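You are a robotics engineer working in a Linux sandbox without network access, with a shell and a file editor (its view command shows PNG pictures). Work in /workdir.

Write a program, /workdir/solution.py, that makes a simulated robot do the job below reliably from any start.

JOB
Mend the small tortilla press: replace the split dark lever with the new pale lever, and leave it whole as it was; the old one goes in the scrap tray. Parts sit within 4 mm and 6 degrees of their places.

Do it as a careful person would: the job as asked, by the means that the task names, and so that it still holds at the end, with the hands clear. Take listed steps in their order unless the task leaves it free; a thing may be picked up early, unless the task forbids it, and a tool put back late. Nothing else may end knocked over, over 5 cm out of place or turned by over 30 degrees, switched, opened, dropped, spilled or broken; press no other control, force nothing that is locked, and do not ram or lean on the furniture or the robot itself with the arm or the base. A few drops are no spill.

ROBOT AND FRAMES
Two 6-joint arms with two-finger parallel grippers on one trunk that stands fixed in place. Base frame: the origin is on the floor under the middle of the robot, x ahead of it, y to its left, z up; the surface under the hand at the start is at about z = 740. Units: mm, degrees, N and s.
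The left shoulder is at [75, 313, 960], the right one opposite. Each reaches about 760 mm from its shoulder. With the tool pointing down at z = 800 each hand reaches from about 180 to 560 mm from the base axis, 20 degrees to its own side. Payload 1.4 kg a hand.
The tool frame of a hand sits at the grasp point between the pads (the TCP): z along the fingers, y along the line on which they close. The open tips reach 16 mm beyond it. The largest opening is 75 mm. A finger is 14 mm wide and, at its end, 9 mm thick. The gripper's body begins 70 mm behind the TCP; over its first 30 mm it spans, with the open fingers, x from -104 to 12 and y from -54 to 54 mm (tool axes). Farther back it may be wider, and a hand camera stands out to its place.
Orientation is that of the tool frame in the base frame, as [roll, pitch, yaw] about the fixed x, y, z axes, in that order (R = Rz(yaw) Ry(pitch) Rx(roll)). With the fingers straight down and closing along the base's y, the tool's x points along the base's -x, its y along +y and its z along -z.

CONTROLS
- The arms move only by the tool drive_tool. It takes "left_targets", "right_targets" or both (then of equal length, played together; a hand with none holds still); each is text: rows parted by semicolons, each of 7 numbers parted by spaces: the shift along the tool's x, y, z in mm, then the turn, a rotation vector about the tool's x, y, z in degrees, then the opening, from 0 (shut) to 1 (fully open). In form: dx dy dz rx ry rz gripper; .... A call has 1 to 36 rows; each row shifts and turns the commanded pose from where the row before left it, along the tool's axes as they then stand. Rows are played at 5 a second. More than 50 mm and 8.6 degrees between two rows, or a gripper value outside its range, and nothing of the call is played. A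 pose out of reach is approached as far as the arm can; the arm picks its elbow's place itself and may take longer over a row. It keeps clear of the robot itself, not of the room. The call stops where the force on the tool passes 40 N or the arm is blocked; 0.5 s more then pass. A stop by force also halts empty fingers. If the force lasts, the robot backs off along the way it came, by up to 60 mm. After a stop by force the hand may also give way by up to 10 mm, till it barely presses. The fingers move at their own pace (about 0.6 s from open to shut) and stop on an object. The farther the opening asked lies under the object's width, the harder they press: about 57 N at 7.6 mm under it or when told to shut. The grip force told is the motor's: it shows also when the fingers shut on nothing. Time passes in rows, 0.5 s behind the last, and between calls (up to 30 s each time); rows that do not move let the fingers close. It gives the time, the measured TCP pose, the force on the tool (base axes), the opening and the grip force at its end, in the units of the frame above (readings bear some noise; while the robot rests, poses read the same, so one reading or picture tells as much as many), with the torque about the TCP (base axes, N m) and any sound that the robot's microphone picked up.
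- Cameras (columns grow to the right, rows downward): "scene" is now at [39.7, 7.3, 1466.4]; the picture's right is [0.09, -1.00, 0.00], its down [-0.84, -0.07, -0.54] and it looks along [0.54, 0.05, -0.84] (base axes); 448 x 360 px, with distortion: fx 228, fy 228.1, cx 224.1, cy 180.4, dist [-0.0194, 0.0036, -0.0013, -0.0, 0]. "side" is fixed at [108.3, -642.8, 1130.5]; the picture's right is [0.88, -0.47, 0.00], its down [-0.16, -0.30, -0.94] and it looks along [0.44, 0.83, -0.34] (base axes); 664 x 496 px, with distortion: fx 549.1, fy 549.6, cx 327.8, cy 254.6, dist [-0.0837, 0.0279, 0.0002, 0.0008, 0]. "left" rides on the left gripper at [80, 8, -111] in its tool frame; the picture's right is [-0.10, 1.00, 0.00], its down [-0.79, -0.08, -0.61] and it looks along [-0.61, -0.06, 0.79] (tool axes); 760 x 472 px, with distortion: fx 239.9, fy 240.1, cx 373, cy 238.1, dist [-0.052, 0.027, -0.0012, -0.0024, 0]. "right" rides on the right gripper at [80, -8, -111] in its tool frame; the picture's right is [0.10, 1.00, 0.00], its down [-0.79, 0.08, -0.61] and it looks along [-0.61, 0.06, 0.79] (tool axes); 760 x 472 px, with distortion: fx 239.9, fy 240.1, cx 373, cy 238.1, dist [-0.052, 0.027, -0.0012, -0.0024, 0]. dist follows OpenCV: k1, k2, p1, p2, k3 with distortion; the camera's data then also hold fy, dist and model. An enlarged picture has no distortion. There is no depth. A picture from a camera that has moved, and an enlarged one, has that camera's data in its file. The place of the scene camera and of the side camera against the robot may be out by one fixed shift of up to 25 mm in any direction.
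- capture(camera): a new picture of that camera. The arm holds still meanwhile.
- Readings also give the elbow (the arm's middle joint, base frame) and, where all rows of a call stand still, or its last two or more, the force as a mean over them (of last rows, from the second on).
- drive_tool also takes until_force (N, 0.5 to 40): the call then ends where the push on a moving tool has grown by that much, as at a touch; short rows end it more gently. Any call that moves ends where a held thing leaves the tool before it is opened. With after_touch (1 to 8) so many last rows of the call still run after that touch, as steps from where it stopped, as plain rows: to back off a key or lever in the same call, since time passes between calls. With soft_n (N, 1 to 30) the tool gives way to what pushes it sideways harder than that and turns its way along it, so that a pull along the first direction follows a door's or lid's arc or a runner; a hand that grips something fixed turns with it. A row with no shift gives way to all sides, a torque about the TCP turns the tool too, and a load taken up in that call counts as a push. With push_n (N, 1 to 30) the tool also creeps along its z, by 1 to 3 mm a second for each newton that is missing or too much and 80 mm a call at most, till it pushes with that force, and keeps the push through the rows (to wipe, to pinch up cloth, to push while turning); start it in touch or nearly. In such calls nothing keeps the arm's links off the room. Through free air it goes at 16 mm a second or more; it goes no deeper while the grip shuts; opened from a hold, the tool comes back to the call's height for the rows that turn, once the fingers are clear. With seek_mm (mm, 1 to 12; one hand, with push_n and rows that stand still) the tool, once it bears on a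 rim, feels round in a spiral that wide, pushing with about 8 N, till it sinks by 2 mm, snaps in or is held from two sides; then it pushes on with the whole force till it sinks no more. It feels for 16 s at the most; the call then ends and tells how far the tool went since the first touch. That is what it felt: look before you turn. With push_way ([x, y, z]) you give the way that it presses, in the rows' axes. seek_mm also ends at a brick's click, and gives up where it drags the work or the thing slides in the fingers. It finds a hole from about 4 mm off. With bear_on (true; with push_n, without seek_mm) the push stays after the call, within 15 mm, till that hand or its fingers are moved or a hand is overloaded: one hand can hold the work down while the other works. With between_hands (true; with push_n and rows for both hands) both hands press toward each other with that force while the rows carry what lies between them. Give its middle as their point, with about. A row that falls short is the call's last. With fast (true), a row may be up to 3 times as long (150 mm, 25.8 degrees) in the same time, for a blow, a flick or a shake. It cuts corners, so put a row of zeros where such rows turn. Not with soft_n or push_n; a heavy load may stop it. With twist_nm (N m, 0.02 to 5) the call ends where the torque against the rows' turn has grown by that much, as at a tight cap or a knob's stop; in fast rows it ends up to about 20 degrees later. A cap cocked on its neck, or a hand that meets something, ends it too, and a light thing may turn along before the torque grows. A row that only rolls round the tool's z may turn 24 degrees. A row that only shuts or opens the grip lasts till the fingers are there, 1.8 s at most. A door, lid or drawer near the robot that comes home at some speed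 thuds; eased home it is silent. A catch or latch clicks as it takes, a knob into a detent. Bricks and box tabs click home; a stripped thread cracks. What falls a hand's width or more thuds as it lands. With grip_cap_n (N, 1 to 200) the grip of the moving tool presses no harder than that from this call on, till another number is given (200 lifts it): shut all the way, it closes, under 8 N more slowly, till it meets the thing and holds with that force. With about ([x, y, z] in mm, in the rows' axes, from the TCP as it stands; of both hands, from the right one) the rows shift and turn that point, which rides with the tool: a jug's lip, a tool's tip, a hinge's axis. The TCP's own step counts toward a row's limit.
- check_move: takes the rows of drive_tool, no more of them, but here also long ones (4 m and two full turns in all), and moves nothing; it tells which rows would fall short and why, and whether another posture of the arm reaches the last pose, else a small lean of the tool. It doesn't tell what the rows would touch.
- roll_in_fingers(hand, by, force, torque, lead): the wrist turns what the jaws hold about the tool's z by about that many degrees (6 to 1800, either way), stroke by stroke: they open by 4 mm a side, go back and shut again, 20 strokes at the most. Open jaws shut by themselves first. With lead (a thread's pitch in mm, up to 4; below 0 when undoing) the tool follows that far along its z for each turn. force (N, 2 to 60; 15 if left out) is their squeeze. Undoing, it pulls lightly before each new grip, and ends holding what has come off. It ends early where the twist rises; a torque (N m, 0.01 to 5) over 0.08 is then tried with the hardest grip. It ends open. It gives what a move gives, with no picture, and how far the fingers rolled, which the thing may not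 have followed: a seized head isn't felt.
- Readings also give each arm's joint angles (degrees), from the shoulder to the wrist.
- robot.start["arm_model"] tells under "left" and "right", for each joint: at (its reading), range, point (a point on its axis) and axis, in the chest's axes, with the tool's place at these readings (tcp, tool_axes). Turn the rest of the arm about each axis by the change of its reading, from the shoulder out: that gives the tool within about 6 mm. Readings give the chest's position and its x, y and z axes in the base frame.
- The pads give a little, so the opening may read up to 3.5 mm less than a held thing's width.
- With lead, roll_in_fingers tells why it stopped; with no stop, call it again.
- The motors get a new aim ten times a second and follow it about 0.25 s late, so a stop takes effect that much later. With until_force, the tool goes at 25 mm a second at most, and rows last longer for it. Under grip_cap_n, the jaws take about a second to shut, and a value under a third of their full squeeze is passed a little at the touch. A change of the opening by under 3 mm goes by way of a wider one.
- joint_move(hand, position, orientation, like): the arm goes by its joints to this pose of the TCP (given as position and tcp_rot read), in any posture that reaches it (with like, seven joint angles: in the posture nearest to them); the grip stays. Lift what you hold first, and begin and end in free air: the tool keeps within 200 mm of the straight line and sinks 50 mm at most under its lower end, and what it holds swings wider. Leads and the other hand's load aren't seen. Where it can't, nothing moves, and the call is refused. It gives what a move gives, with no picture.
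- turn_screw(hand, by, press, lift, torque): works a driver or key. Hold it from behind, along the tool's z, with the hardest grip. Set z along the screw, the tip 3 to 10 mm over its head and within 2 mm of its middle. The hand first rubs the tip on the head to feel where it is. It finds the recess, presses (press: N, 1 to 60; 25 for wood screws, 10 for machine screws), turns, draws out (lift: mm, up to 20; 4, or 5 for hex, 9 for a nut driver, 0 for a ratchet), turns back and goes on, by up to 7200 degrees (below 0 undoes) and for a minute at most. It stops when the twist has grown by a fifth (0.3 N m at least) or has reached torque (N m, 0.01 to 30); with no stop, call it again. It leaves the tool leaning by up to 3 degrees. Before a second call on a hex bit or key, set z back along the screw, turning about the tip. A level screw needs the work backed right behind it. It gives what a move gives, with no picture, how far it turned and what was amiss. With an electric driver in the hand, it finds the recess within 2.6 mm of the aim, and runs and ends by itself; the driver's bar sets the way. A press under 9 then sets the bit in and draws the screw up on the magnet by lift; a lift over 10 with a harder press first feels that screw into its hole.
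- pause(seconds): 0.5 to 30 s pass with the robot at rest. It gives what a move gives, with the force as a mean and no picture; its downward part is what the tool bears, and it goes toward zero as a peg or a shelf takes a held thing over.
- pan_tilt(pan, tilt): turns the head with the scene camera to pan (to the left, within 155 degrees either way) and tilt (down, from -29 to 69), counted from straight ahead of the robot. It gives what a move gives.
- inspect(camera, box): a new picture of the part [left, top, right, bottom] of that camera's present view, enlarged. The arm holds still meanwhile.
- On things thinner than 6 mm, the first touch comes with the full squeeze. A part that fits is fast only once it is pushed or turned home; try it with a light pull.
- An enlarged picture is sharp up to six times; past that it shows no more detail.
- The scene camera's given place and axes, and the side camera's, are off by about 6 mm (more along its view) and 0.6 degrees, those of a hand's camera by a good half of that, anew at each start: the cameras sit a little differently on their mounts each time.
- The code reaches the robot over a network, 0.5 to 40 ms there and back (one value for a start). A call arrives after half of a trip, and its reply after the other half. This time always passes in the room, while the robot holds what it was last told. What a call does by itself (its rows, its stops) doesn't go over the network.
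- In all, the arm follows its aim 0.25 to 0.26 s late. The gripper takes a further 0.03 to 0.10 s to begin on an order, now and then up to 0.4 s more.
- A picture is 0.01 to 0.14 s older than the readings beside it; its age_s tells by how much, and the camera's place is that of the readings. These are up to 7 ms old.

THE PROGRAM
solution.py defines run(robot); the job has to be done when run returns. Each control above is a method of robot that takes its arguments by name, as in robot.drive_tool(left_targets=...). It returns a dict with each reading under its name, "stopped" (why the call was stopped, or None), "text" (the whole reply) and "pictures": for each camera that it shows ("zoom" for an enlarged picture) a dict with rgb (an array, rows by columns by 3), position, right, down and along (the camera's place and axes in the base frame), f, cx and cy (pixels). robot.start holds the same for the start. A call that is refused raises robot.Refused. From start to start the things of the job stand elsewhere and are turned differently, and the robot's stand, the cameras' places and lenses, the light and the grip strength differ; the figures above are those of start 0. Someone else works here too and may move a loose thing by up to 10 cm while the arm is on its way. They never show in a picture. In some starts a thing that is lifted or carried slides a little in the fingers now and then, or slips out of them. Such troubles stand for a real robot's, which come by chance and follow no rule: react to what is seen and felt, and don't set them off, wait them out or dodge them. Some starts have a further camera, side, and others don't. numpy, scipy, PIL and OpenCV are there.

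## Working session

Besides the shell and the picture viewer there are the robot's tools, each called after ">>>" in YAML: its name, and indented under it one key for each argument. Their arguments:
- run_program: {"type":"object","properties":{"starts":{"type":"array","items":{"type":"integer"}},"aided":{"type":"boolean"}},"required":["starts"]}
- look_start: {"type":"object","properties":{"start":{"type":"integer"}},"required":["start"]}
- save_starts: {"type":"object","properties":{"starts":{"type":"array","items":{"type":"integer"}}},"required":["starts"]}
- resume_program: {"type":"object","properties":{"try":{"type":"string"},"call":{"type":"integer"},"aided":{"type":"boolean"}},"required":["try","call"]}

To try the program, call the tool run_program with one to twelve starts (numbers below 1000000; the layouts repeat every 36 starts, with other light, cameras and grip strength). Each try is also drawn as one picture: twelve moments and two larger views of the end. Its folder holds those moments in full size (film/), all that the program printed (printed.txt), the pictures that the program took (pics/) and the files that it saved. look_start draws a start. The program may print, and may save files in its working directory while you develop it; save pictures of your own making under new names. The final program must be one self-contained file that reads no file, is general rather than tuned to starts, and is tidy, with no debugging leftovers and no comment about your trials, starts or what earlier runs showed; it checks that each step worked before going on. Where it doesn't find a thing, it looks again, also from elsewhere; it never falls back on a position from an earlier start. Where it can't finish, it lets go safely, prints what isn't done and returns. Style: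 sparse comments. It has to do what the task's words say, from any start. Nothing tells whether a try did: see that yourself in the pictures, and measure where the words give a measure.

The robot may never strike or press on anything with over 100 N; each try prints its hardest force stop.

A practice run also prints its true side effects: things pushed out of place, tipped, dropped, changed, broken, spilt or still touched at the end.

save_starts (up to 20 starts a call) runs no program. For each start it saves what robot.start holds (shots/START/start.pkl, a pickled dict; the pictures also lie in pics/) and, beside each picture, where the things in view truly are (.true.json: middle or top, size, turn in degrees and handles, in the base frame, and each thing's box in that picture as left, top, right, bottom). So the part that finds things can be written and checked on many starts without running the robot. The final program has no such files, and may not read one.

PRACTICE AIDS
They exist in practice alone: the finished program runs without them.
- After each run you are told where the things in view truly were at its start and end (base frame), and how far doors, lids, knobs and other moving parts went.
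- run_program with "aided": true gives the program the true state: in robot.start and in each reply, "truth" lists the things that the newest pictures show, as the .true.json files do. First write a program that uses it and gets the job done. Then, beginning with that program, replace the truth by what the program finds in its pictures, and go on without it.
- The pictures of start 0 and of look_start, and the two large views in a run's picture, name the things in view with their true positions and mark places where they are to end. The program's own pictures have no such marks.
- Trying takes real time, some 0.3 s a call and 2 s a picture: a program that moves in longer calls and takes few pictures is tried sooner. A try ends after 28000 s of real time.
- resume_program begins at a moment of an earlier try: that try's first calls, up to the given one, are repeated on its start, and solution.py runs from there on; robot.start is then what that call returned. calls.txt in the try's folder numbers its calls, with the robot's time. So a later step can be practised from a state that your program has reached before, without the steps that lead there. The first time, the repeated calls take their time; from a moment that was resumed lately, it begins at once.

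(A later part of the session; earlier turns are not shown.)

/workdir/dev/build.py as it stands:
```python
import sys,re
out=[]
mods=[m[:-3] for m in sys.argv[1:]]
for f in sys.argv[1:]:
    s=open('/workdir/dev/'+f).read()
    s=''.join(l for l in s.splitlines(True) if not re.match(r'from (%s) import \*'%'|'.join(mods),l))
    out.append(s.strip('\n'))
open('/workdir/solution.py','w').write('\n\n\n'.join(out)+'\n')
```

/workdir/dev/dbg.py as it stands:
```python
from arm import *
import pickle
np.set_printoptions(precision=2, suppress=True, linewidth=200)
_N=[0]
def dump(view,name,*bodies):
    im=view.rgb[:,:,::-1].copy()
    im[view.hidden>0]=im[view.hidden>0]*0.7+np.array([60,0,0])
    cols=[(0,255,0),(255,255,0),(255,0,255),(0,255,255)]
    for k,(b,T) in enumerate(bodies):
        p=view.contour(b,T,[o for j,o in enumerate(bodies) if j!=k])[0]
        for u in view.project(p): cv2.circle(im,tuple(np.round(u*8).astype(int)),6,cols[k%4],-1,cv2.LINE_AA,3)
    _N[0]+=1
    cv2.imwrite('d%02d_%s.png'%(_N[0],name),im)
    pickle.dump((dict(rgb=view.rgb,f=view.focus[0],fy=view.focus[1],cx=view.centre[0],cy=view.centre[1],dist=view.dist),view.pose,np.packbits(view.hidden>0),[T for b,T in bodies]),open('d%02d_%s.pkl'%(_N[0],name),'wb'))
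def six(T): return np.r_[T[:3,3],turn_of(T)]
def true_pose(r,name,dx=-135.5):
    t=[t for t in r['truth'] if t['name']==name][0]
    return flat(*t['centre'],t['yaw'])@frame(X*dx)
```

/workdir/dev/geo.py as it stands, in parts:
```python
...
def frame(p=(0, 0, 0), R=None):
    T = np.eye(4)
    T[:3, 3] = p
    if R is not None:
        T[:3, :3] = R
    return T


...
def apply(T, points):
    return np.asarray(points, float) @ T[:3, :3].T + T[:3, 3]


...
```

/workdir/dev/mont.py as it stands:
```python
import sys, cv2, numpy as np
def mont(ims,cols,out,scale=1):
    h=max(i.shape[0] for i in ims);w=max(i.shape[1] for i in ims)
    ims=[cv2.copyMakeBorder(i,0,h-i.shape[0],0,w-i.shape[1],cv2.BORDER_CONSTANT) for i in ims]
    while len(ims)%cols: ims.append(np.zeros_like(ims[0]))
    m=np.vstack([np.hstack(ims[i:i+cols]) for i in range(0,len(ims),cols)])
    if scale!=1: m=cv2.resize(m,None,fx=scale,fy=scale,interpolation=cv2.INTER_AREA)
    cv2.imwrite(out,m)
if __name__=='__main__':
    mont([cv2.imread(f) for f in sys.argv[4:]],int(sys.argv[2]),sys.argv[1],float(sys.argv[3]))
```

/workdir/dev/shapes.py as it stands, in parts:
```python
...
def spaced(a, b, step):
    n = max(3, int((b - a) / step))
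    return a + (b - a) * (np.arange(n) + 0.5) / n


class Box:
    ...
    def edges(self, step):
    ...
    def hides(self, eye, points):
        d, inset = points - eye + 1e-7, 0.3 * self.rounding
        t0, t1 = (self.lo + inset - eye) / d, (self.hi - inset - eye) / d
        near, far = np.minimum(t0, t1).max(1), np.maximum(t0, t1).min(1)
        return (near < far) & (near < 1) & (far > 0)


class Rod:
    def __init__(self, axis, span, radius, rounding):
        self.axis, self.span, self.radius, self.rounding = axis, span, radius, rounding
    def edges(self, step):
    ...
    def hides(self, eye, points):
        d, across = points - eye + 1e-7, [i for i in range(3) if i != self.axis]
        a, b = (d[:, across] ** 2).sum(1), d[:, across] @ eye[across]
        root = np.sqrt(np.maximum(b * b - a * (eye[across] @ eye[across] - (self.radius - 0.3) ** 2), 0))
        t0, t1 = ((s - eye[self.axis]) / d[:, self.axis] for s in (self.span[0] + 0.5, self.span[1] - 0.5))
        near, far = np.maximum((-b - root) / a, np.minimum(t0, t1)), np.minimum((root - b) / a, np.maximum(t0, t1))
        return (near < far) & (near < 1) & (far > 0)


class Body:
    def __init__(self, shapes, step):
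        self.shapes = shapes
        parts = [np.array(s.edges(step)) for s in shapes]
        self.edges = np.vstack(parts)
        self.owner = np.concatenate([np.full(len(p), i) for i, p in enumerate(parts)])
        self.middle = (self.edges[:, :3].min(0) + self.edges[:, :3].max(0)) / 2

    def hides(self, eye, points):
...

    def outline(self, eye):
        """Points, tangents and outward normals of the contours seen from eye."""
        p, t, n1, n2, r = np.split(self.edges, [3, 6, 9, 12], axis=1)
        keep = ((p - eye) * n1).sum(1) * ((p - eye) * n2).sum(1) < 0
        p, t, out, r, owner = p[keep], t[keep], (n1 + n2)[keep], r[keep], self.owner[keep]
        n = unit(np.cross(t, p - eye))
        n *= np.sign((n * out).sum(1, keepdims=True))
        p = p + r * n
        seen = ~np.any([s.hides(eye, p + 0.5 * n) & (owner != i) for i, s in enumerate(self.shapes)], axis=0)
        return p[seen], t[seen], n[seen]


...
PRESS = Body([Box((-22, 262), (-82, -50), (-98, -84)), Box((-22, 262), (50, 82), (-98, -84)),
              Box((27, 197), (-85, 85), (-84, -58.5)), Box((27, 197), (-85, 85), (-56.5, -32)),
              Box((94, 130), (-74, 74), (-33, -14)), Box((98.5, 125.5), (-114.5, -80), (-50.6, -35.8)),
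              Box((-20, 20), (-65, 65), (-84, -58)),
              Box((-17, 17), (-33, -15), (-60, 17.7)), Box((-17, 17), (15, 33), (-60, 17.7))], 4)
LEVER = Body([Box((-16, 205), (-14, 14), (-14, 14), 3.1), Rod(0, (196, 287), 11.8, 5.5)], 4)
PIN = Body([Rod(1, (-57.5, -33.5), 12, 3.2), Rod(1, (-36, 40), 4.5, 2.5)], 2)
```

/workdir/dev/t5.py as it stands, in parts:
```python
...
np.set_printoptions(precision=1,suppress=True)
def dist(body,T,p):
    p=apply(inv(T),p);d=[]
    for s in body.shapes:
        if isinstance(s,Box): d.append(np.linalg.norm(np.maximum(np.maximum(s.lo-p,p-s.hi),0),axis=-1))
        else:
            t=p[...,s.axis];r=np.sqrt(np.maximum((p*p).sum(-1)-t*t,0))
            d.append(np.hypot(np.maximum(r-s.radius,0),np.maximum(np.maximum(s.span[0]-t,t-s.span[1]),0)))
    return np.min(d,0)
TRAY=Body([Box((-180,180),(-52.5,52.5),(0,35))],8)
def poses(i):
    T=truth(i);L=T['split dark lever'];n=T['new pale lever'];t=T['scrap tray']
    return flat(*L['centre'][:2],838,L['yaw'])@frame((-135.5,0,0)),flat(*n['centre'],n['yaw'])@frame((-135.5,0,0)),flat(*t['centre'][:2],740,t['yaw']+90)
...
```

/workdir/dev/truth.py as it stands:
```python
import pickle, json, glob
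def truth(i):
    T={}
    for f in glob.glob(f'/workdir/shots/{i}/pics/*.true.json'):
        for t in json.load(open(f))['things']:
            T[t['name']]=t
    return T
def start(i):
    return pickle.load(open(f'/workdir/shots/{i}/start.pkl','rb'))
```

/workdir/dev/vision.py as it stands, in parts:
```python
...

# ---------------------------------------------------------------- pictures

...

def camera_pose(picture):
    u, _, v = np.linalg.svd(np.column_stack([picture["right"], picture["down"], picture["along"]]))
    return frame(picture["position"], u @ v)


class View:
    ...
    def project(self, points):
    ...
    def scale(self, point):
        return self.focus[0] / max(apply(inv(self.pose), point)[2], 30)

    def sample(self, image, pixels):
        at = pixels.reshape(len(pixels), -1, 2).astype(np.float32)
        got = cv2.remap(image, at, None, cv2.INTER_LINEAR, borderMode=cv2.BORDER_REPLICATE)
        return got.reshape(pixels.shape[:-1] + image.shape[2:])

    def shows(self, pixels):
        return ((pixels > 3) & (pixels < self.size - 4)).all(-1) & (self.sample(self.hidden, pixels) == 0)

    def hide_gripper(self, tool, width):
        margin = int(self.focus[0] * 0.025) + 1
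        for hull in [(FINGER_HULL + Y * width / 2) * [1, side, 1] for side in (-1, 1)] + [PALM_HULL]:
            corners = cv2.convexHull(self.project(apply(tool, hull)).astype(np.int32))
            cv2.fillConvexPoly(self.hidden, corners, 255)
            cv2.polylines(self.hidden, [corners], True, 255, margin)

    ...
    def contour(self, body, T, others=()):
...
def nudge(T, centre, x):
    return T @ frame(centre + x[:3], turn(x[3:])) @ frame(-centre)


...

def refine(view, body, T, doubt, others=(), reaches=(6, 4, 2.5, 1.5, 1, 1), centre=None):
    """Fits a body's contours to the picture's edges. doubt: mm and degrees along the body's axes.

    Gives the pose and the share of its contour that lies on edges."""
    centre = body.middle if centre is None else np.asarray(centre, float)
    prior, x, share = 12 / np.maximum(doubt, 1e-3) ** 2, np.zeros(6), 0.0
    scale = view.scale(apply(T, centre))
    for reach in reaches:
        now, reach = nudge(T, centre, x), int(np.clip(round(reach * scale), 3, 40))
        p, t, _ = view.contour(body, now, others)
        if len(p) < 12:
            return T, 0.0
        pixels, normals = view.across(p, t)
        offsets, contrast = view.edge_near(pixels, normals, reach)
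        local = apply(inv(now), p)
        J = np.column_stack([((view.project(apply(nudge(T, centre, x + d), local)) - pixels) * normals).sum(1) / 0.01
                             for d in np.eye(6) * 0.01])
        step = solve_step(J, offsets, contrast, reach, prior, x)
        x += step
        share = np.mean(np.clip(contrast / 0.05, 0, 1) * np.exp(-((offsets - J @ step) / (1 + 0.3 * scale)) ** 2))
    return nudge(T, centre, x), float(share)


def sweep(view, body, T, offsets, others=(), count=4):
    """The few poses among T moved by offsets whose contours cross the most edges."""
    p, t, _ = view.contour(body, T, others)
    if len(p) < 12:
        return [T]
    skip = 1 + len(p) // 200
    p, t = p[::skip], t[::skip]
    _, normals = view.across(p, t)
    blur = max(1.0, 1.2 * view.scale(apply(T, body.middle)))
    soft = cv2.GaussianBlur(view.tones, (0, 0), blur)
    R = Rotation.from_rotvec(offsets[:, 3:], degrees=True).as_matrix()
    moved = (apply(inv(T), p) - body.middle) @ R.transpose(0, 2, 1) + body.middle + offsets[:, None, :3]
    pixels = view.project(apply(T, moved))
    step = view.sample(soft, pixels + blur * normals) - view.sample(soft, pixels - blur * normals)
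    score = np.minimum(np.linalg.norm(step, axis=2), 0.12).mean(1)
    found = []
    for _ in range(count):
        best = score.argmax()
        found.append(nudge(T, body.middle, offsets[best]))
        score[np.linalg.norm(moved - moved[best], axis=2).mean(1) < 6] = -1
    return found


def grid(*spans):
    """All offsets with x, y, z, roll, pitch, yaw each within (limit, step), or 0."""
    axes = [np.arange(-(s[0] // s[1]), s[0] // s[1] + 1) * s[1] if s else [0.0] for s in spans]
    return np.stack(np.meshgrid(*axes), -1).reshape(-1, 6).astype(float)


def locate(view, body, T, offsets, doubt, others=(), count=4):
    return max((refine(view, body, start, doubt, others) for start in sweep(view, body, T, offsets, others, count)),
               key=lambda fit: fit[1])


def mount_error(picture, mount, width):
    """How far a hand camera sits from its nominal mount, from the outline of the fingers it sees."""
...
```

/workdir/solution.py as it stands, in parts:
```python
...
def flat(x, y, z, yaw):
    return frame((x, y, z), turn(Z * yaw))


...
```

```bash
cd /workdir/dev; cat > t10.py <<'E'
from dbg import *
from t5 import poses
from mont import mont
import glob
def scenes():
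    for i in range(6): yield i,pickle.load(open(f'../runs/005_start{i}/log.pkl','rb'))['pics'][1]
    for i in (7,8,11,13,19,20,24,30): yield i,pickle.load(open(f'../runs/010_start{i}/log.pkl','rb'))['scene']
if __name__=='__main__':
  ims=[]
  for i,p in scenes():
    v=View(p,camera_pose(p));P,N,Tr=poses(i)
    if i>5: ims.append(p['rgb'][:,:,::-1])
    log=np.log(cv2.GaussianBlur(p['rgb'].astype(np.float32),(0,0),0.8)+3)
    c=np.dstack([log[...,0]-log[...,1],log[...,1]-log[...,2],log[...,1]])
    N2,_=locate(v,LEVER,N,grid((20,3),(20,3),0,0,0,0),[20,20,.1,.1,.1,2]);d=frame((N2-N)[:3,3])
    yel=c[...,1]>0.75*np.percentile(c[...,1],97)
    ref=np.median(c[yel],0)
    o=f'{i:2d} {d[:2,3].round()} tab {ref} lo {np.percentile(c[yel][:,2]-ref[2],2):.2f}'
    for n,T,pts in (('pale',N,[[x,0,14] for x in range(0,200,10)]),('dark',P,[[x,0,14] for x in range(0,200,10)]),('lid',P,[[x,y,-32] for x in range(40,190,10) for y in (-50,50)]),('tray',Tr,[[x,y,4] for x in range(-100,150,10) for y in (-15,15)]),('knob',P,[[0,-45,8]])):
        o+=f' {n} '+','.join('%.2f'%u for u in np.median(v.sample(c,v.project(apply(d@T,pts))),0)-[0,0,ref[2]])
    print(o)
  mont(ims,4,'/tmp/m.png')
E
python3 t10.py
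```

```text
 0 [ -5. -14.] tab [0.3 0.8 4.9] lo -0.72 pale 0.21,0.41,0.32 dark 0.28,0.29,-0.66 lid 0.45,0.49,-0.59 tray 0.06,0.09,-0.13 knob 1.14,0.22,-0.86
 1 [-10.  -1.] tab [0.2 0.8 4.8] lo -0.72 pale 0.14,0.36,0.30 dark 0.20,0.24,-0.66 lid 0.31,0.36,-0.68 tray -0.02,0.03,-0.12 knob 1.12,0.18,-1.01
 2 [-11. -12.] tab [0.3 0.8 4.7] lo -1.08 pale 0.18,0.38,0.25 dark 0.22,0.23,-0.59 lid 0.41,0.43,-0.48 tray 0.02,0.03,-0.16 knob 0.98,0.11,-0.64
 3 [-17.  11.] tab [0.2 0.8 4.9] lo -0.92 pale 0.16,0.40,0.31 dark 0.23,0.31,-0.62 lid 0.41,0.50,-0.59 tray 0.01,0.08,-0.11 knob 1.11,0.24,-0.85
 4 [ 14. -14.] tab [0.3 0.8 4.9] lo -0.73 pale 0.19,0.41,0.23 dark 0.23,0.26,-0.67 lid 0.41,0.47,-0.54 tray 0.03,0.07,-0.11 knob 1.13,0.20,-0.84
 5 [-6. 21.] tab [0.3 0.8 4.9] lo -0.77 pale 0.23,0.41,0.30 dark 0.30,0.33,-0.54 lid 0.38,0.40,-0.59 tray 0.09,0.09,-0.13 knob 1.10,0.22,-0.94
 7 [-10. -10.] tab [0.3 0.8 4.6] lo -1.01 pale 0.25,0.42,0.28 dark 0.31,0.31,-0.52 lid 0.51,0.50,-0.55 tray 0.09,0.08,-0.14 knob 1.10,0.33,-0.89
 8 [-12.  -4.] tab [0.3 0.8 4.9] lo -0.70 pale 0.22,0.41,0.30 dark 0.28,0.31,-0.63 lid 0.45,0.49,-0.58 tray 0.07,0.09,-0.14 knob 1.17,0.25,-0.88
11 [28. -7.] tab [0.3 0.8 4.9] lo -0.76 pale 0.25,0.43,0.19 dark 0.30,0.29,-0.44 lid 0.49,0.51,-0.54 tray 0.09,0.08,-0.10 knob 0.86,0.23,-0.82
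13 [-19.  -1.] tab [0.3 0.9 4.8] lo -0.79 pale 0.21,0.45,0.30 dark 0.28,0.34,-0.70 lid 0.45,0.53,-0.55 tray 0.06,0.12,-0.15 knob 1.15,0.26,-1.10
19 [-13.   8.] tab [0.3 0.8 4.7] lo -0.91 pale 0.30,0.47,-0.04 dark 0.31,0.31,-0.51 lid 0.46,0.50,-0.57 tray 0.09,0.10,-0.10 knob 1.18,0.26,-0.73
20 [-4. 14.] tab [0.3 0.8 4.6] lo -0.76 pale 0.23,0.43,0.35 dark 0.27,0.27,-0.59 lid 0.45,0.48,-0.36 tray 0.07,0.08,-0.02 knob 1.10,0.19,-0.68
24 [10. 11.] tab [0.3 0.8 4.9] lo -0.74 pale 0.17,0.37,0.28 dark 0.25,0.26,-0.63 lid 0.34,0.37,-0.65 tray 0.03,0.05,-0.13 knob 1.14,0.19,-0.97
30 [ 3. 14.] tab [0.2 0.8 4.9] lo -0.85 pale 0.14,0.38,0.29 dark 0.20,0.26,-0.62 lid 0.30,0.36,-0.61 tray -0.01,0.06,-0.10 knob 1.11,0.21,-0.92
```

View /tmp/m.png

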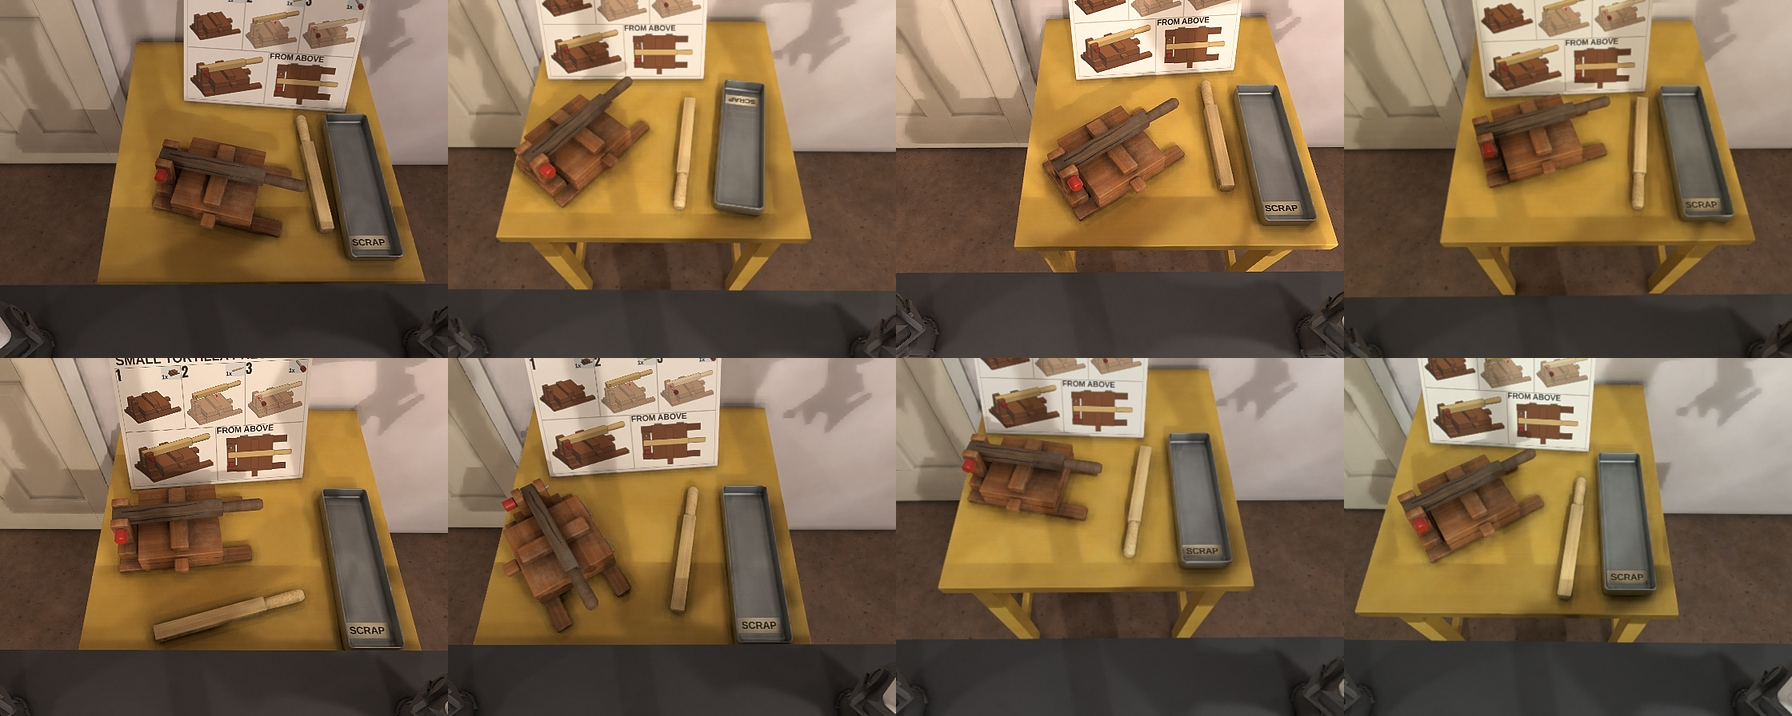

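```bash
cd /workdir/dev; cat > geo.py <<'E'
import cv2
import numpy as np
from scipy.spatial.transform import Rotation

X, Y, Z = np.eye(3)
ORIGIN = np.zeros(3)


# ---------------------------------------------------------------- frames

def frame(p=ORIGIN, R=np.eye(3)):
    T = np.zeros(np.broadcast_shapes(np.shape(p)[:-1], R.shape[:-2]) + (4, 4))
    T[..., :3, :3], T[..., :3, 3], T[..., 3, 3] = R, p, 1
    return T


def turn(vector):
    v = np.asarray(vector, float)
    return Rotation.from_rotvec(v.reshape(-1, 3), degrees=True).as_matrix().reshape(v.shape + (3,))


def about(axis, angle, p=ORIGIN):
    return frame(p, turn(np.multiply.outer(angle, axis)))


def turn_of(R):
    return Rotation.from_matrix(R[:3, :3]).as_rotvec(degrees=True)


def inv(T):
    return frame(-T[:3, :3].T @ T[:3, 3], T[:3, :3].T)


def apply(T, points):
    return np.asarray(points, float) @ T[:3, :3].T + T[:3, 3]


def spread(poses, points):
    return np.asarray(points, float) @ poses[..., :3, :3].swapaxes(-1, -2) + poses[..., None, :3, 3]


def unit(v):
    return v / (np.linalg.norm(v, axis=-1, keepdims=True) + 1e-12)


def norm(v):
    return float(np.linalg.norm(v))


def heading(v):
    return float(np.degrees(np.arctan2(v[1], v[0])))


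def wrap(angle):
    return (angle + 180) % 360 - 180
E
cat > kin.py <<'E'
from geo import *


# ---------------------------------------------------------------- arm geometry

BASE = {"left": np.array([60.0, 300.0, 960.0]), "right": np.array([60.0, -300.0, 960.0])}
WRIST = np.array([-44.0, 0.0, -166.3])
UPPER, FORE, FORE_BEND, LINK5, SHOULDER_OUT = 264.0, 252.24, 13.76, 74.0, 20.0
LOW = np.array([-145.0, -88.0, 16.0, -88.0, -88.0, -118.0])
HIGH = np.array([145.0, 118.0, 175.0, 88.0, 88.0, 118.0])


def wrist_angles(swing, T):
    """Dip of the wrist link, wrist yaw and roll, in radians."""
    c, s = np.cos(swing)[..., None], np.sin(swing)[..., None]
    ahead, aside = c * T[..., 0, :3] + s * T[..., 1, :3], c * T[..., 1, :3] - s * T[..., 0, :3]
    return (np.arctan2(-T[..., 2, 2], ahead[..., 2]), np.arcsin(np.clip(aside[..., 2], -1, 1)),
            np.arctan2(aside[..., 0], aside[..., 1]))


def joints(hand, T):
    """Swing, shoulder, elbow, wrist pitch, wrist yaw and roll for tool poses; NaN out of reach."""
    w = T[..., :3, :3] @ WRIST + T[..., :3, 3] - BASE[hand]
    swing = np.arctan2(w[..., 1], w[..., 0])
    dip, yaw, roll = wrist_angles(swing, T)
    out, up = np.hypot(w[..., 0], w[..., 1]) - SHOULDER_OUT - LINK5 * np.cos(dip), w[..., 2] + LINK5 * np.sin(dip)
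    cos_bend = (out * out + up * up - UPPER ** 2 - FORE ** 2) / (2 * UPPER * FORE)
    bend = np.arccos(np.where(np.abs(cos_bend) < 1.005, np.clip(cos_bend, -1, 1), np.nan))
    shoulder = np.arctan2(out, up) - np.arctan2(FORE * np.sin(bend), UPPER + FORE * cos_bend)
    elbow = bend + np.radians(FORE_BEND)
    return wrap(np.degrees(np.stack([swing, shoulder, elbow, dip + np.pi / 2 - shoulder - elbow, yaw, roll], -1)))


def tool_at(hand, q):
    swing, shoulder, elbow, pitch, yaw, roll = np.moveaxis(q, -1, 0)
    return (about(Z, swing, BASE[hand]) @ about(Y, shoulder, X * SHOULDER_OUT)
            @ about(Y, elbow - 90 - FORE_BEND, Z * UPPER) @ about(Y, pitch + FORE_BEND, X * FORE)
            @ about(Z, yaw, X * LINK5) @ about(Y, 90) @ about(Z, roll) @ frame(-WRIST))


def grip(at, toward, pitch=0.0):
    """Tool pose with the fingers down and their webs toward a heading, then leaned to point that way."""
    return frame(at, turn(Z * toward) @ turn(-Y * pitch) @ np.diag([-1.0, 1.0, -1.0]))
E
python3 - <<'E'
s=open('shapes.py').read()
s=s.replace('''        near, far = np.minimum(t0, t1).max(1), np.maximum(t0, t1).min(1)
        return (near < far) & (near < 1) & (far > 0)
''','''        near, far = np.minimum(t0, t1).max(1), np.maximum(t0, t1).min(1)
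        return (near < far) & (near < 1) & (far > 0)

    def distance(self, points):
        return np.linalg.norm(points - np.clip(points, self.lo, self.hi), axis=-1)
''')
s=s.replace('''np.maximum(t0, t1))
        return (near < far) & (near < 1) & (far > 0)


class Body''','''np.maximum(t0, t1))
        return (near < far) & (near < 1) & (far > 0)

    def distance(self, points):
        along, off = points[..., self.axis], np.linalg.norm(np.delete(points, self.axis, -1), axis=-1)
        return np.hypot(along - np.clip(along, *self.span), np.maximum(off - self.radius, 0))


class Body''')
s=s.replace('''    def outline(self''','''    def distance(self, points):
        return np.min([s.distance(points) for s in self.shapes], axis=0)

    def outline(self''')
s+='''TRAY = Body([Box((-180, 180), (-52.5, 52.5), (0, 4), 1.2)]
            + [Box((-180, 180), (side - 1.5, side + 1.5), (0, 35), 1.2) for side in (-51, 51)]
            + [Box((side - 1.5, side + 1.5), (-52.5, 52.5), (0, 35), 1.2) for side in (-178.5, 178.5)], 6)
'''
open('shapes.py','w').write(s)
s=open('dbg.py').read()
s=s.replace("flat(*t['centre'],t['yaw'])","about(Z,t['yaw'],t['centre'])")
s+="\ndef flat(x,y,z,a): return about(Z,a,(x,y,z))\n"
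open('dbg.py','w').write(s)
s=open('t5.py').read()
s=s[:s.index('def dist')]+"def flat(x,y,z,a): return about(Z,a,(x,y,z))\n"+s[s.index('def poses'):s.index('GR=[')]
open('t5.py','w').write(s)
E
cat > arm.py <<'E'
from kin import *
from vision import *


# ---------------------------------------------------------------- arms

OPEN = 75.0
JOINT_LEVER = np.array([7.0, 7.5, 5.0, 4.2, 3.0, 1.2])  # mm at the fingers for one degree


class Trouble(Exception):
    pass


class Arm:
    """Poses are true ones, in the room. The wrist's bias and a shift carry the readings over to them."""

    def __init__(self, robot, hand):
        self.robot, self.hand = robot, hand
        self.note(robot.start)
        self.aim, self.opening = self.read, OPEN
        self.bias, self.shift = np.zeros(6), np.zeros(3)
        self.lens = robot.start["pictures"][hand]
        self.mount = inv(self.read) @ camera_pose(self.lens)
        self.drag = np.ones((2, 6))

    def note(self, reply):
        self.read = frame(reply[self.hand + "_position"],
                          Rotation.from_euler("xyz", reply[self.hand + "_tcp_rot"], degrees=True).as_matrix())
        self.q = joints(self.hand, self.read)
        self.width = reply[self.hand + "_gripper_width"]

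    def pose_at(self, q):
        return frame(self.shift) @ tool_at(self.hand, q + self.bias)

    @property
    def pose(self):
        return self.pose_at(self.q)

    def learn_pose(self, T):
        dip, yaw, roll = np.degrees(wrist_angles(np.radians(self.q[0]), T))
        self.bias[3:] = wrap([dip + 90 - self.q[1] - self.q[2], yaw, roll] - self.q[3:])
        self.shift = self.shift + T[:3, 3] - self.pose[:3, 3]

    def joints_for(self, T):
        return joints(self.hand, frame(-self.shift) @ T) - self.bias

    def leeway(self, T):
        """Degrees left to the nearest joint limit; negative out of reach."""
        q = self.joints_for(T)
        return np.nan_to_num(np.minimum(q - LOW, HIGH - q).min(-1), nan=-99.0)

    def friction(self, q, way):
        """How far each joint's aim must lead for it to move that way."""
        reach = norm(apply(tool_at(self.hand, q), WRIST)[:2] - BASE[self.hand][:2])
        usual = np.array([0.42, max(0.5, 0.0036 * reach - 0.1), 1.08, 1.25, 1.0, 0.8])
        return way * usual * np.where(way > 0, self.drag[0], self.drag[1])

    def send(self, aims, hold=0, **options):
        rows = []
        for q in aims:
            T = tool_at(self.hand, np.clip(q, LOW, HIGH))
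            whole = inv(self.aim) @ T
            for left in range(int(max(norm(whole[:3, 3]) / 45, norm(turn_of(whole)) / 8)) + 1, 0, -1):
                step = inv(self.aim) @ T
                rows.append(np.round(np.r_[step[:3, 3], turn_of(step)] / left, 3))
                self.aim = self.aim @ frame(rows[-1][:3], turn(rows[-1][3:]))
        rows += [np.zeros(6)] * hold
        for i in range(0, len(rows), 36):
            text = ";".join(" ".join(f"{v:.3f}" for v in (*row, self.opening / OPEN)) for row in rows[i:i + 36])
            reply = self.robot.drive_tool(**{self.hand + "_targets": text}, **options)
            self.note(reply)
            self.reply = reply
            if reply["stopped"] or any("out of reach" in key for key in reply):
                self.aim = self.read
                raise Trouble(f"the {self.hand} arm fell short: {reply['stopped'] or 'out of reach'}")

    def follow(self, path, hold=1, **options):
        """Runs through joint positions with each aim leading by its joint's friction."""
        if np.isnan(path).any():
            raise Trouble(f"a move is out of the {self.hand} hand's reach")
        start = anchor = self.q
        way, aims = np.zeros(6), []
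        for i, q in enumerate(path):
            ahead = path[min(i + 2, len(path) - 1)] - anchor
            moving = np.abs(ahead) * JOINT_LEVER > 0.35
            way = np.where(moving, np.sign(ahead), way)
            anchor = np.where(moving, q, anchor)
            aims.append(q + self.friction(q, way))
        self.send(aims, hold, **options)
        lead = self.friction(path[-1], way)
        for j in np.flatnonzero(way):
            gain = (path[-1, j] - self.q[j]) / lead[j]
            if abs(self.q[j] - start[j]) < 0.06:
                gain = max(gain, 0.2)
            side = int(way[j] < 0)
            self.drag[side, j] = np.clip(self.drag[side, j] * (1 + 0.6 * np.clip(gain, -0.4, 0.4)), 0.3, 2.2)

    def glide(self, *poses, step=12.0, **options):
        """Straight lines from pose to pose."""
        path = []
        for a, b in zip((self.pose,) + poses, poses):
            shift, spin = b[:3, 3] - a[:3, 3], turn_of(inv(a) @ b)
            n = int(max(norm(shift), 4 * norm(spin)) / step) + 1
            s = np.arange(1, n + 1)[:, None] / n
            path.extend(self.joints_for(frame(a[:3, 3] + shift * s, a[:3, :3] @ turn(spin * s))))
        self.follow(np.array(path), **options)

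    def swing(self, T, step=4.0):
        start, end = self.q, self.joints_for(T)
        n = int(np.abs((end - start) * [1.3, 1.3, 1, 1, 1, 0.7]).max() / step) + 1
        self.follow(start + (end - start) * np.arange(1, n + 1)[:, None] / n, hold=2)

    def miss(self, T):
        D = inv(self.pose) @ T
        return max(norm(D[:3, 3]), 1.5 * norm(turn_of(D)))

    def settle(self, T, within=0.8, tries=6):
        for _ in range(tries):
            if self.miss(T) < within:
                break
            self.glide(T, step=4.0)
        self.relax()

    def relax(self):
        self.send([self.q])

    def fingers(self, opening, **options):
        self.opening = opening
        self.send([], hold=3, **options)

    def look(self, points=None, margin=12.0):
        """A picture from the hand, enlarged onto the given points."""
        camera = self.pose @ self.mount
        if points is None:
            picture = self.robot.capture(camera=self.hand)["pictures"][self.hand]
        else:
            picture = enlarged(self.robot, self.hand, View(self.lens, camera), points, margin)
        view = View(picture, camera)
        view.hide_gripper(self.pose, self.width)
        return view


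def enlarged(robot, camera, plain, points, margin):
    pixels = np.clip(plain.project(points), 0, plain.size)
    pad = margin * plain.scale(np.mean(points, 0))
    lo, hi = pixels.min(0) - pad, pixels.max(0) + pad
    half = plain.size / 2 * np.clip(((hi - lo) / plain.size).max(), 1 / 6, 0.95)
    middle = np.clip((lo + hi) / 2, half, plain.size - half)
    box = [int(round(v)) for v in (*(middle - half), *(middle + half))]
    return robot.inspect(camera=camera, box=box)["pictures"]["zoom"]
E
cat > e5.py <<'E'
def run(robot):
    L,R=Arm(robot,'left'),Arm(robot,'right')
    P=true_pose(robot.start,'split dark lever');N=true_pose(robot.start,'new pale lever')
    R.swing(grip((250,-480,980),-43,20))
    a=L
    a.swing(P@grip((60,-70,70),70,10));a.relax()
    x,q=mount_error(robot.inspect(camera=a.hand,box=[260,160,490,302])['pictures']['zoom'],a.mount,a.width);a.mount=frame(x)@a.mount
    def see(first=False):
        v=a.look(apply(P,[[-30,-115,-98],[210,-85,-98],[-30,40,20],[130,40,20]]),25)
        oth=lambda T:[(LEVER,T),(PIN,T)]
        T,q=locate(v,PRESS,P,grid((36,3),(36,3),0,0,0,(6,3)),[20,20,20,5,5,5],oth(P),8)
        T,q=refine(v,PRESS,T,[10,10,10,3,3,3],oth(T),(3,2,1.5,1,1))
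        dump(v,'p',(PRESS,T));a.learn_pose(P@inv(T)@a.pose);print('q',round(q,2),a.bias[3:],a.shift)
    see()
    # plate probe
    def probe(T):
        D=inv(a.aim)@T;r=robot.check_move(left_targets=' '.join('%.2f'%v for v in (*D[:3,3],*turn_of(D),1)))
        return r['text'].replace('\n',' ')
    print(probe(grip((260,150,850),0,45))[:400]);print(probe(grip((400,150,850),0,45))[:200])
    for p in (10,20,30,45):
        o=''
        for z in (780,810,843,880,920):
            lo,hi=150,340
            for _ in range(6):
                m=(lo+hi)/2
                if 'short' in probe(grip((m,100,z),0,p)).replace('none falls short','').replace('no row falls short',''): lo=m
                else: hi=m
            o+=' %d:%d'%(z,hi)
        print('pitch',p,o)
    # finger shape
    a.swing(N@grip((-20,0,130),0,0));a.glide(N@grip((-20,0,60),0,0));a.relax()
    for zt in (12,6,0,-6,-10):
        lo,hi=4,52;o=''
        for _ in range(5):
            d=(lo+hi)/2;G=N@grip((-16-d,0,14+zt),0,0)
            a.glide(G,step=6);a.settle(G)
            if _==0:
                v=a.look(apply(N,[[-20,0,0],[100,0,0]]),40);T,q=locate(v,LEVER,N,grid((12,2),(12,2),0,0,0,(2,2)),[8,8,3,.3,.3,2]);dump(v,'l',(LEVER,T));N=T
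                G=N@grip((-16-d,0,14+zt),0,0);a.settle(G)
            a.fingers(15,grip_cap_n=10);w=a.width;a.fingers(60)
            t=(inv(N)@a.pose)[:3,3]
            o+=' (%.1f,%.1f):%.1f'%(-16-t[0],t[2]-14,w)
            if w>17: lo=d
            else: hi=d
        print(zt,o)
E
python3 build.py geo.py kin.py shapes.py vision.py arm.py dbg.py e5.py; python3 -c "import sys;sys.path.insert(0,'/workdir');import solution"
```

```text
(no output)
```

>>> run_program:
  starts: [29]
  aided: true

```text
start 29: the program ran to its end; ended at 303 s after 337 calls; force stops 0; side effects: none; picture: runs/011_start29/film.png
truly, at the start (base frame, mm): small tortilla press middle [477.0, 212.0, 798.0], turned -57.0 degrees; new pale lever middle [435.0, -8.0, 754.0], turned 9.0 degrees; red-knobbed pivot pin middle [405.0, 308.0, 838.0], turned -57.0 degrees; split dark lever middle [486.0, 199.0, 838.0], turned -57.0 degrees; mend tray top [462.0, -150.0, 744.0], turned -90.0 degrees; small tortilla press lid middle [471.0, 217.0, 797.0], turned to -0.0 degrees (shut 0.0, open 105.0); scrap tray middle [462.0, -150.0, 757.0], turned -90.0 degrees
truly, at the end (base frame, mm): small tortilla press middle [477.0, 212.0, 798.0], turned -57.0 degrees; new pale lever middle [436.0, -7.0, 754.0], turned 7.0 degrees; red-knobbed pivot pin middle [405.0, 308.0, 838.0], turned -57.0 degrees; split dark lever middle [486.0, 199.0, 838.0], turned -57.0 degrees; mend tray top [462.0, -150.0, 744.0], turned -90.0 degrees; scrap tray middle [462.0, -150.0, 757.0], turned -90.0 degrees; small tortilla press lid middle [471.0, 217.0, 797.0], turned to -0.0 degrees (shut 0.0, open 105.0)
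truly, parts that move: small tortilla press lid turns from 0 (shut) to 105 (open) degrees: -0 at the start, -0 to -0 on the way, -0 at the end
q 0.72 [-3.77 -1.07 -1.8 ] [-15.93   6.01   2.43]
every row is in reach
every row is in reach
pitch 10  780:185 810:179 843:173 880:152 920:152
pitch 20  780:298 810:188 843:176 880:152 920:152
pitch 30  780:313 810:295 843:182 880:152 920:152
pitch 45  780:322 810:322 843:322 880:152 920:152
12  (27.3,11.6):15.1 (15.5,12.6):15.4 (10.3,11.6):19.2 (13.1,12.2):15.1 (13.3,12.2):15.1
6  (29.2,5.9):15.4 (17.0,6.5):15.1 (11.0,4.7):16.5 (6.3,6.6):19.5 (8.9,6.1):15.7
0  (28.8,-0.5):22.9 (40.1,-0.1):14.2 (34.3,0.3):15.6 (31.8,0.5):14.9 (29.8,-0.5):15.2
-6  (29.7,-7.4):23.3 (39.5,-6.1):14.8 (34.3,-5.1):19.7 (35.8,-6.1):14.7 (35.7,-5.9):15.5
-10  (28.9,-10.9):23.6 (39.7,-10.6):19.0 (46.1,-10.4):15.6 (42.7,-10.2):19.7 (43.7,-10.1):15.0
```

```bash
cd /workdir/dev; python3 - <<'E'
s=open('vision.py').read()
s=s.replace('''def camera_pose(''','''# Colours as log(red / green), log(green / blue) and log(green), each less the table's.
COLOURS = {"table": (0, -0.04, -0.25), "new": (-0.07, -0.41, 0.1), "old": (-0.02, -0.52, -0.65),
           "press": (0.15, -0.35, -0.6), "tray": (-0.23, -0.74, -0.4), "pin": (0.8, -0.58, -0.85),
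           "leaflet": (-0.2, -0.7, 0.45)}
COLOUR_SPREAD = np.array([0.07, 0.1, 0.35])


def camera_pose(''')
s=s.replace('''    def hide_gripper(''','''    def colours(self):
        """For each known colour, a map of how likely each pixel is to have it."""
        red, green, blue = np.moveaxis(np.log(cv2.GaussianBlur(self.rgb.astype(np.float32), (0, 0), 0.8) + 3), 2, 0)
        colour = np.dstack([red - green, green - blue, green])
        yellow = colour[..., 1] - np.abs(colour[..., 0] - 0.28)
        colour -= np.median(colour[yellow >= 0.75 * np.percentile(yellow, 98)], axis=0)
        odds = {name: (1 + (((colour - c) / COLOUR_SPREAD) ** 2).sum(2) / 6) ** -5 for name, c in COLOURS.items()}
        total = sum(odds.values()) + 1e-4
        return {name: (o / total).astype(np.float32) for name, o in odds.items()}

    def hide_gripper(''')
s=s.replace('''def refine(''','''def fair_weights(T, tangents):
    """Lets a long body's few cross edges count nearly as much as its sides."""
    lengthwise = np.abs(tangents @ T[:3, 0]) > 0.9
    return np.where(lengthwise, 0.6 / max(lengthwise.sum(), 4), 0.4 / max((~lengthwise).sum(), 4))


def refine(''')
s=s.replace('''        share = np.mean(np.clip(contrast / 0.05, 0, 1) * np.exp(-((offsets - J @ step) / (1 + 0.3 * scale)) ** 2))''',
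'''        on_edge = np.clip(contrast / 0.05, 0, 1) * np.exp(-((offsets - J @ step) / (1 + 0.3 * scale)) ** 2)
        share = on_edge @ fair_weights(now, t)''')
s=s.replace('''    score = np.minimum(np.linalg.norm(step, axis=2), 0.12).mean(1)
    found = []
    for _ in range(count):
        best = score.argmax()
        found.append(nudge(T, body.middle, offsets[best]))
        score[np.linalg.norm(moved - moved[best], axis=2).mean(1) < 6] = -1
    return found
''','''    score = (np.minimum(np.linalg.norm(step, axis=2), 0.12) * view.shows(pixels)) @ fair_weights(T, t)
    return [nudge(T, body.middle, offsets[i]) for i in best_apart(score, moved, 6, count)]


def best_apart(score, points, apart, count):
    found = []
    for _ in range(count):
        found.append(score.argmax())
        score = np.where(np.linalg.norm(points - points[found[-1]], axis=2).mean(1) < apart, -9, score)
    return found


def colour_match(view, odds, body, poses):
    """How well the body, at each pose, covers its colour and stands out from what is around it."""
    means = []
    for points in (body.inside, body.around):
        pixels = view.project(spread(poses, points))
        seen = view.shows(pixels)
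        means.append((view.sample(odds, pixels) * seen).sum(1) / np.maximum(seen.sum(1), 0.6 * len(points)))
    return means[0] - 0.7 * means[1]


def search(view, odds, body, spots, count=6):
    """Likely poses of a body that lies level with its middle on one of the spots."""
    pixels = view.project(spots)
    likely = view.sample(odds, pixels) * view.shows(pixels)
    spots = spots[np.argsort(-likely)[:int(np.clip((likely > 0.4).sum(), 1, 800))]]
    poses = (about(Z, np.arange(0, 360, 6.0), spots[:, None]) @ frame(-body.middle)).reshape(-1, 4, 4)
    score = np.concatenate([colour_match(view, odds, body, poses[i:i + 6000]) for i in range(0, len(poses), 6000)])
    return poses[best_apart(score, spread(poses, body.corners), 25, count)]
''')
open('vision.py','w').write(s)
s=open('shapes.py').read()
s=s.replace('''        self.middle = (self.edges[:, :3].min(0) + self.edges[:, :3].max(0)) / 2
''','''        lo, hi = self.edges[:, :3].min(0) - 3, self.edges[:, :3].max(0) + 3
        self.middle, self.corners = (lo + hi) / 2, np.stack(np.meshgrid(*zip(lo, hi)), -1).reshape(-1, 3)
        some = self.edges[np.linspace(0, len(self.edges) - 1, 60).astype(int)]
        self.inside = some[:, :3] - 3 * (some[:, 6:9] + some[:, 9:12])
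        lo, hi, level = lo - 20, hi + 20, self.middle[2]
        self.around = np.array([[x, y, level] for x in spaced(lo[0], hi[0], 30) for y in (lo[1], hi[1])]
                               + [[x, y, level] for x in (lo[0], hi[0]) for y in spaced(lo[1], hi[1], 30)])
''')
open('shapes.py','w').write(s)
E
cat > t11.py <<'E'
from dbg import *
from t5 import poses
from t10 import scenes
from mont import mont
import time
TABLE=740.
def spots(z,step): 
    return np.stack(np.meshgrid(np.arange(150,800,step),np.arange(-460,440,step),[z],indexing='ij'),-1)[:,:,0].astype(float)
ims=[]
COL={'table':(0,200,230),'new':(200,255,255),'old':(40,40,40),'press':(30,70,140),'tray':(150,150,150),'pin':(0,0,255),'leaflet':(255,200,200)}
for i,p in scenes():
    t0=time.time()
    v=View(p,camera_pose(p));P,N,Tr=poses(i)
    C=v.colours()
    cells=spots(TABLE,5);px=v.project(cells)
    yellow=(v.sample(C['table'],px)>0.6)&v.shows(px)
    yellow=cv2.morphologyEx(yellow.astype(np.uint8),cv2.MORPH_OPEN,np.ones((3,3)))>0
    yellow[:np.argmax(yellow.sum(1)*5>220)]=False
    hull=cv2.convexHull(cells[yellow][:,:2].astype(np.float32))
    im=sum(C[k][...,None]*np.array(c) for k,c in COL.items()).astype(np.uint8)
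    cv2.polylines(im,[v.project(np.c_[hull[:,0],np.full(len(hull),TABLE)]).astype(np.int32)],True,(0,255,0))
    o=f'{i:2d}'
    for name,body,z,tr in (('press',PRESS,838,P),('tray',TRAY,740,Tr),('new',LEVER,754,N)):
        S=spots(z+body.middle[2],8).reshape(-1,3)
        S=S[[cv2.pointPolygonTest(hull,(x,y),True)>5 for x,y,_ in S]]
        fits=[]
        for T in search(v,C[name],body,S):
            T,q=locate(v,body,T,grid((9,3),(9,3),0,0,0,(4,2)),[15,15,10,.3,.3,4],[(LEVER,T),(PIN,T)] if name=='press' else (),1)
            fits.append((q,colour_match(v,C[name],body,T[None])[0],T))
        fits.sort(key=lambda f:-f[0]-f[1]);q,c,T=fits[0]
        rival=max([f[0]+f[1] for f in fits if abs(wrap(heading(f[2][:,0])-heading(T[:,0])))>90]+[0])
        o+=f' {name} q{q:.2f} c{c:.2f} gap{q+c-rival:.2f} '+str((apply(T,body.middle)-apply(tr,body.middle)).round().astype(int))+' %.1f'%wrap(heading(T[:,0])-heading(tr[:,0]))
        for u in v.project(v.contour(body,T)[0]): cv2.circle(im,tuple(np.round(u).astype(int)),0,(255,0,255),-1)
    print(o,round(time.time()-t0,1));ims.append(im)
mont(ims[2:],4,'/tmp/m.png')
E
python3 t11.py
```

```text
 0 press q0.70 c0.65 gap0.54 [ -5 -12  -1] -0.8 tray q0.51 c0.56 gap0.01 [  3 -17  -2] 179.1 new q0.90 c0.97 gap0.27 [ -5 -14  -2] 0.2 4.0
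 1 press q0.64 c0.71 gap0.56 [-11   1   0] 0.4 tray q0.53 c0.63 gap0.00 [ 0 -6 -2] -179.7 new q0.94 c0.97 gap0.25 [-10  -1  -1] 0.3 3.6
 2 press q0.68 c0.82 gap1.50 [-17  -8   5] 0.3 tray q0.58 c0.44 gap0.02 [ -8 -13  -3] -179.0 new q0.75 c0.88 gap0.24 [-11 -11  -1] 0.4 3.9
 3 press q0.76 c0.71 gap1.48 [-9 13 -6] -0.8 tray q0.61 c0.62 gap0.01 [-1 10 -5] -0.4 new q0.89 c0.93 gap0.27 [-13  11  -4] 0.2 4.1
 4 press q0.72 c0.65 gap1.37 [ 13 -13  -2] 0.6 tray q0.59 c0.42 gap0.01 [ 24 -18  -8] 0.1 new q0.86 c0.91 gap0.33 [ 15 -14  -2] -0.1 4.0
 5 press q0.59 c0.72 gap0.50 [-6 26  4] -1.0 tray q0.52 c0.59 gap0.15 [ 6 14  3] 179.9 new q0.88 c0.97 gap0.22 [-6 22  0] 0.1 3.6
 7 press q0.75 c0.71 gap1.47 [  1 -14 -14] -0.2 tray q0.49 c0.48 gap0.04 [  9 -11  -3] -179.9 new q0.80 c0.86 gap0.22 [ -8 -11  -2] 0.1 4.5
 8 press q0.60 c0.75 gap0.51 [-10  -2  -4] -0.6 tray q0.62 c0.60 gap0.10 [ 1 -5 -2] -180.0 new q0.91 c0.95 gap0.27 [-12  -3   1] -0.2 4.2
11 press q0.63 c0.73 gap0.35 [19  0  9] 0.5 tray q0.67 c0.51 gap0.03 [ 37 -12  -2] -179.8 new q0.84 c0.93 gap0.27 [31 -7  2] 0.0 4.1
13 press q0.66 c0.68 gap0.53 [-18   0  -7] 0.3 tray q0.53 c0.44 gap0.06 [-12  -5 -10] -179.4 new q0.94 c0.95 gap0.35 [-17  -2  -4] -0.1 4.5
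19 press q0.74 c0.67 gap1.40 [-12  10   3] 0.2 tray q0.46 c0.45 gap0.01 [-51   4  -5] 0.1 new q0.88 c0.89 gap0.25 [-14   9   4] 0.4 4.6
20 press q0.80 c0.88 gap0.53 [-5 16  2] -0.0 tray q0.59 c0.48 gap0.03 [ 1 12 -6] 179.9 new q0.91 c0.95 gap0.25 [-4 15  0] 0.7 4.1
24 press q0.63 c0.64 gap0.45 [ 8 13  4] -0.0 tray q0.69 c0.64 gap0.16 [23  3 -7] -179.6 new q0.90 c0.96 gap0.29 [ 8 10  3] 0.5 3.9
30 press q0.69 c0.65 gap0.32 [ 5 14 -2] -0.2 tray q0.66 c0.64 gap0.02 [14 10 -6] -0.2 new q0.94 c0.94 gap0.28 [ 3 14  0] -0.3 4.1
```

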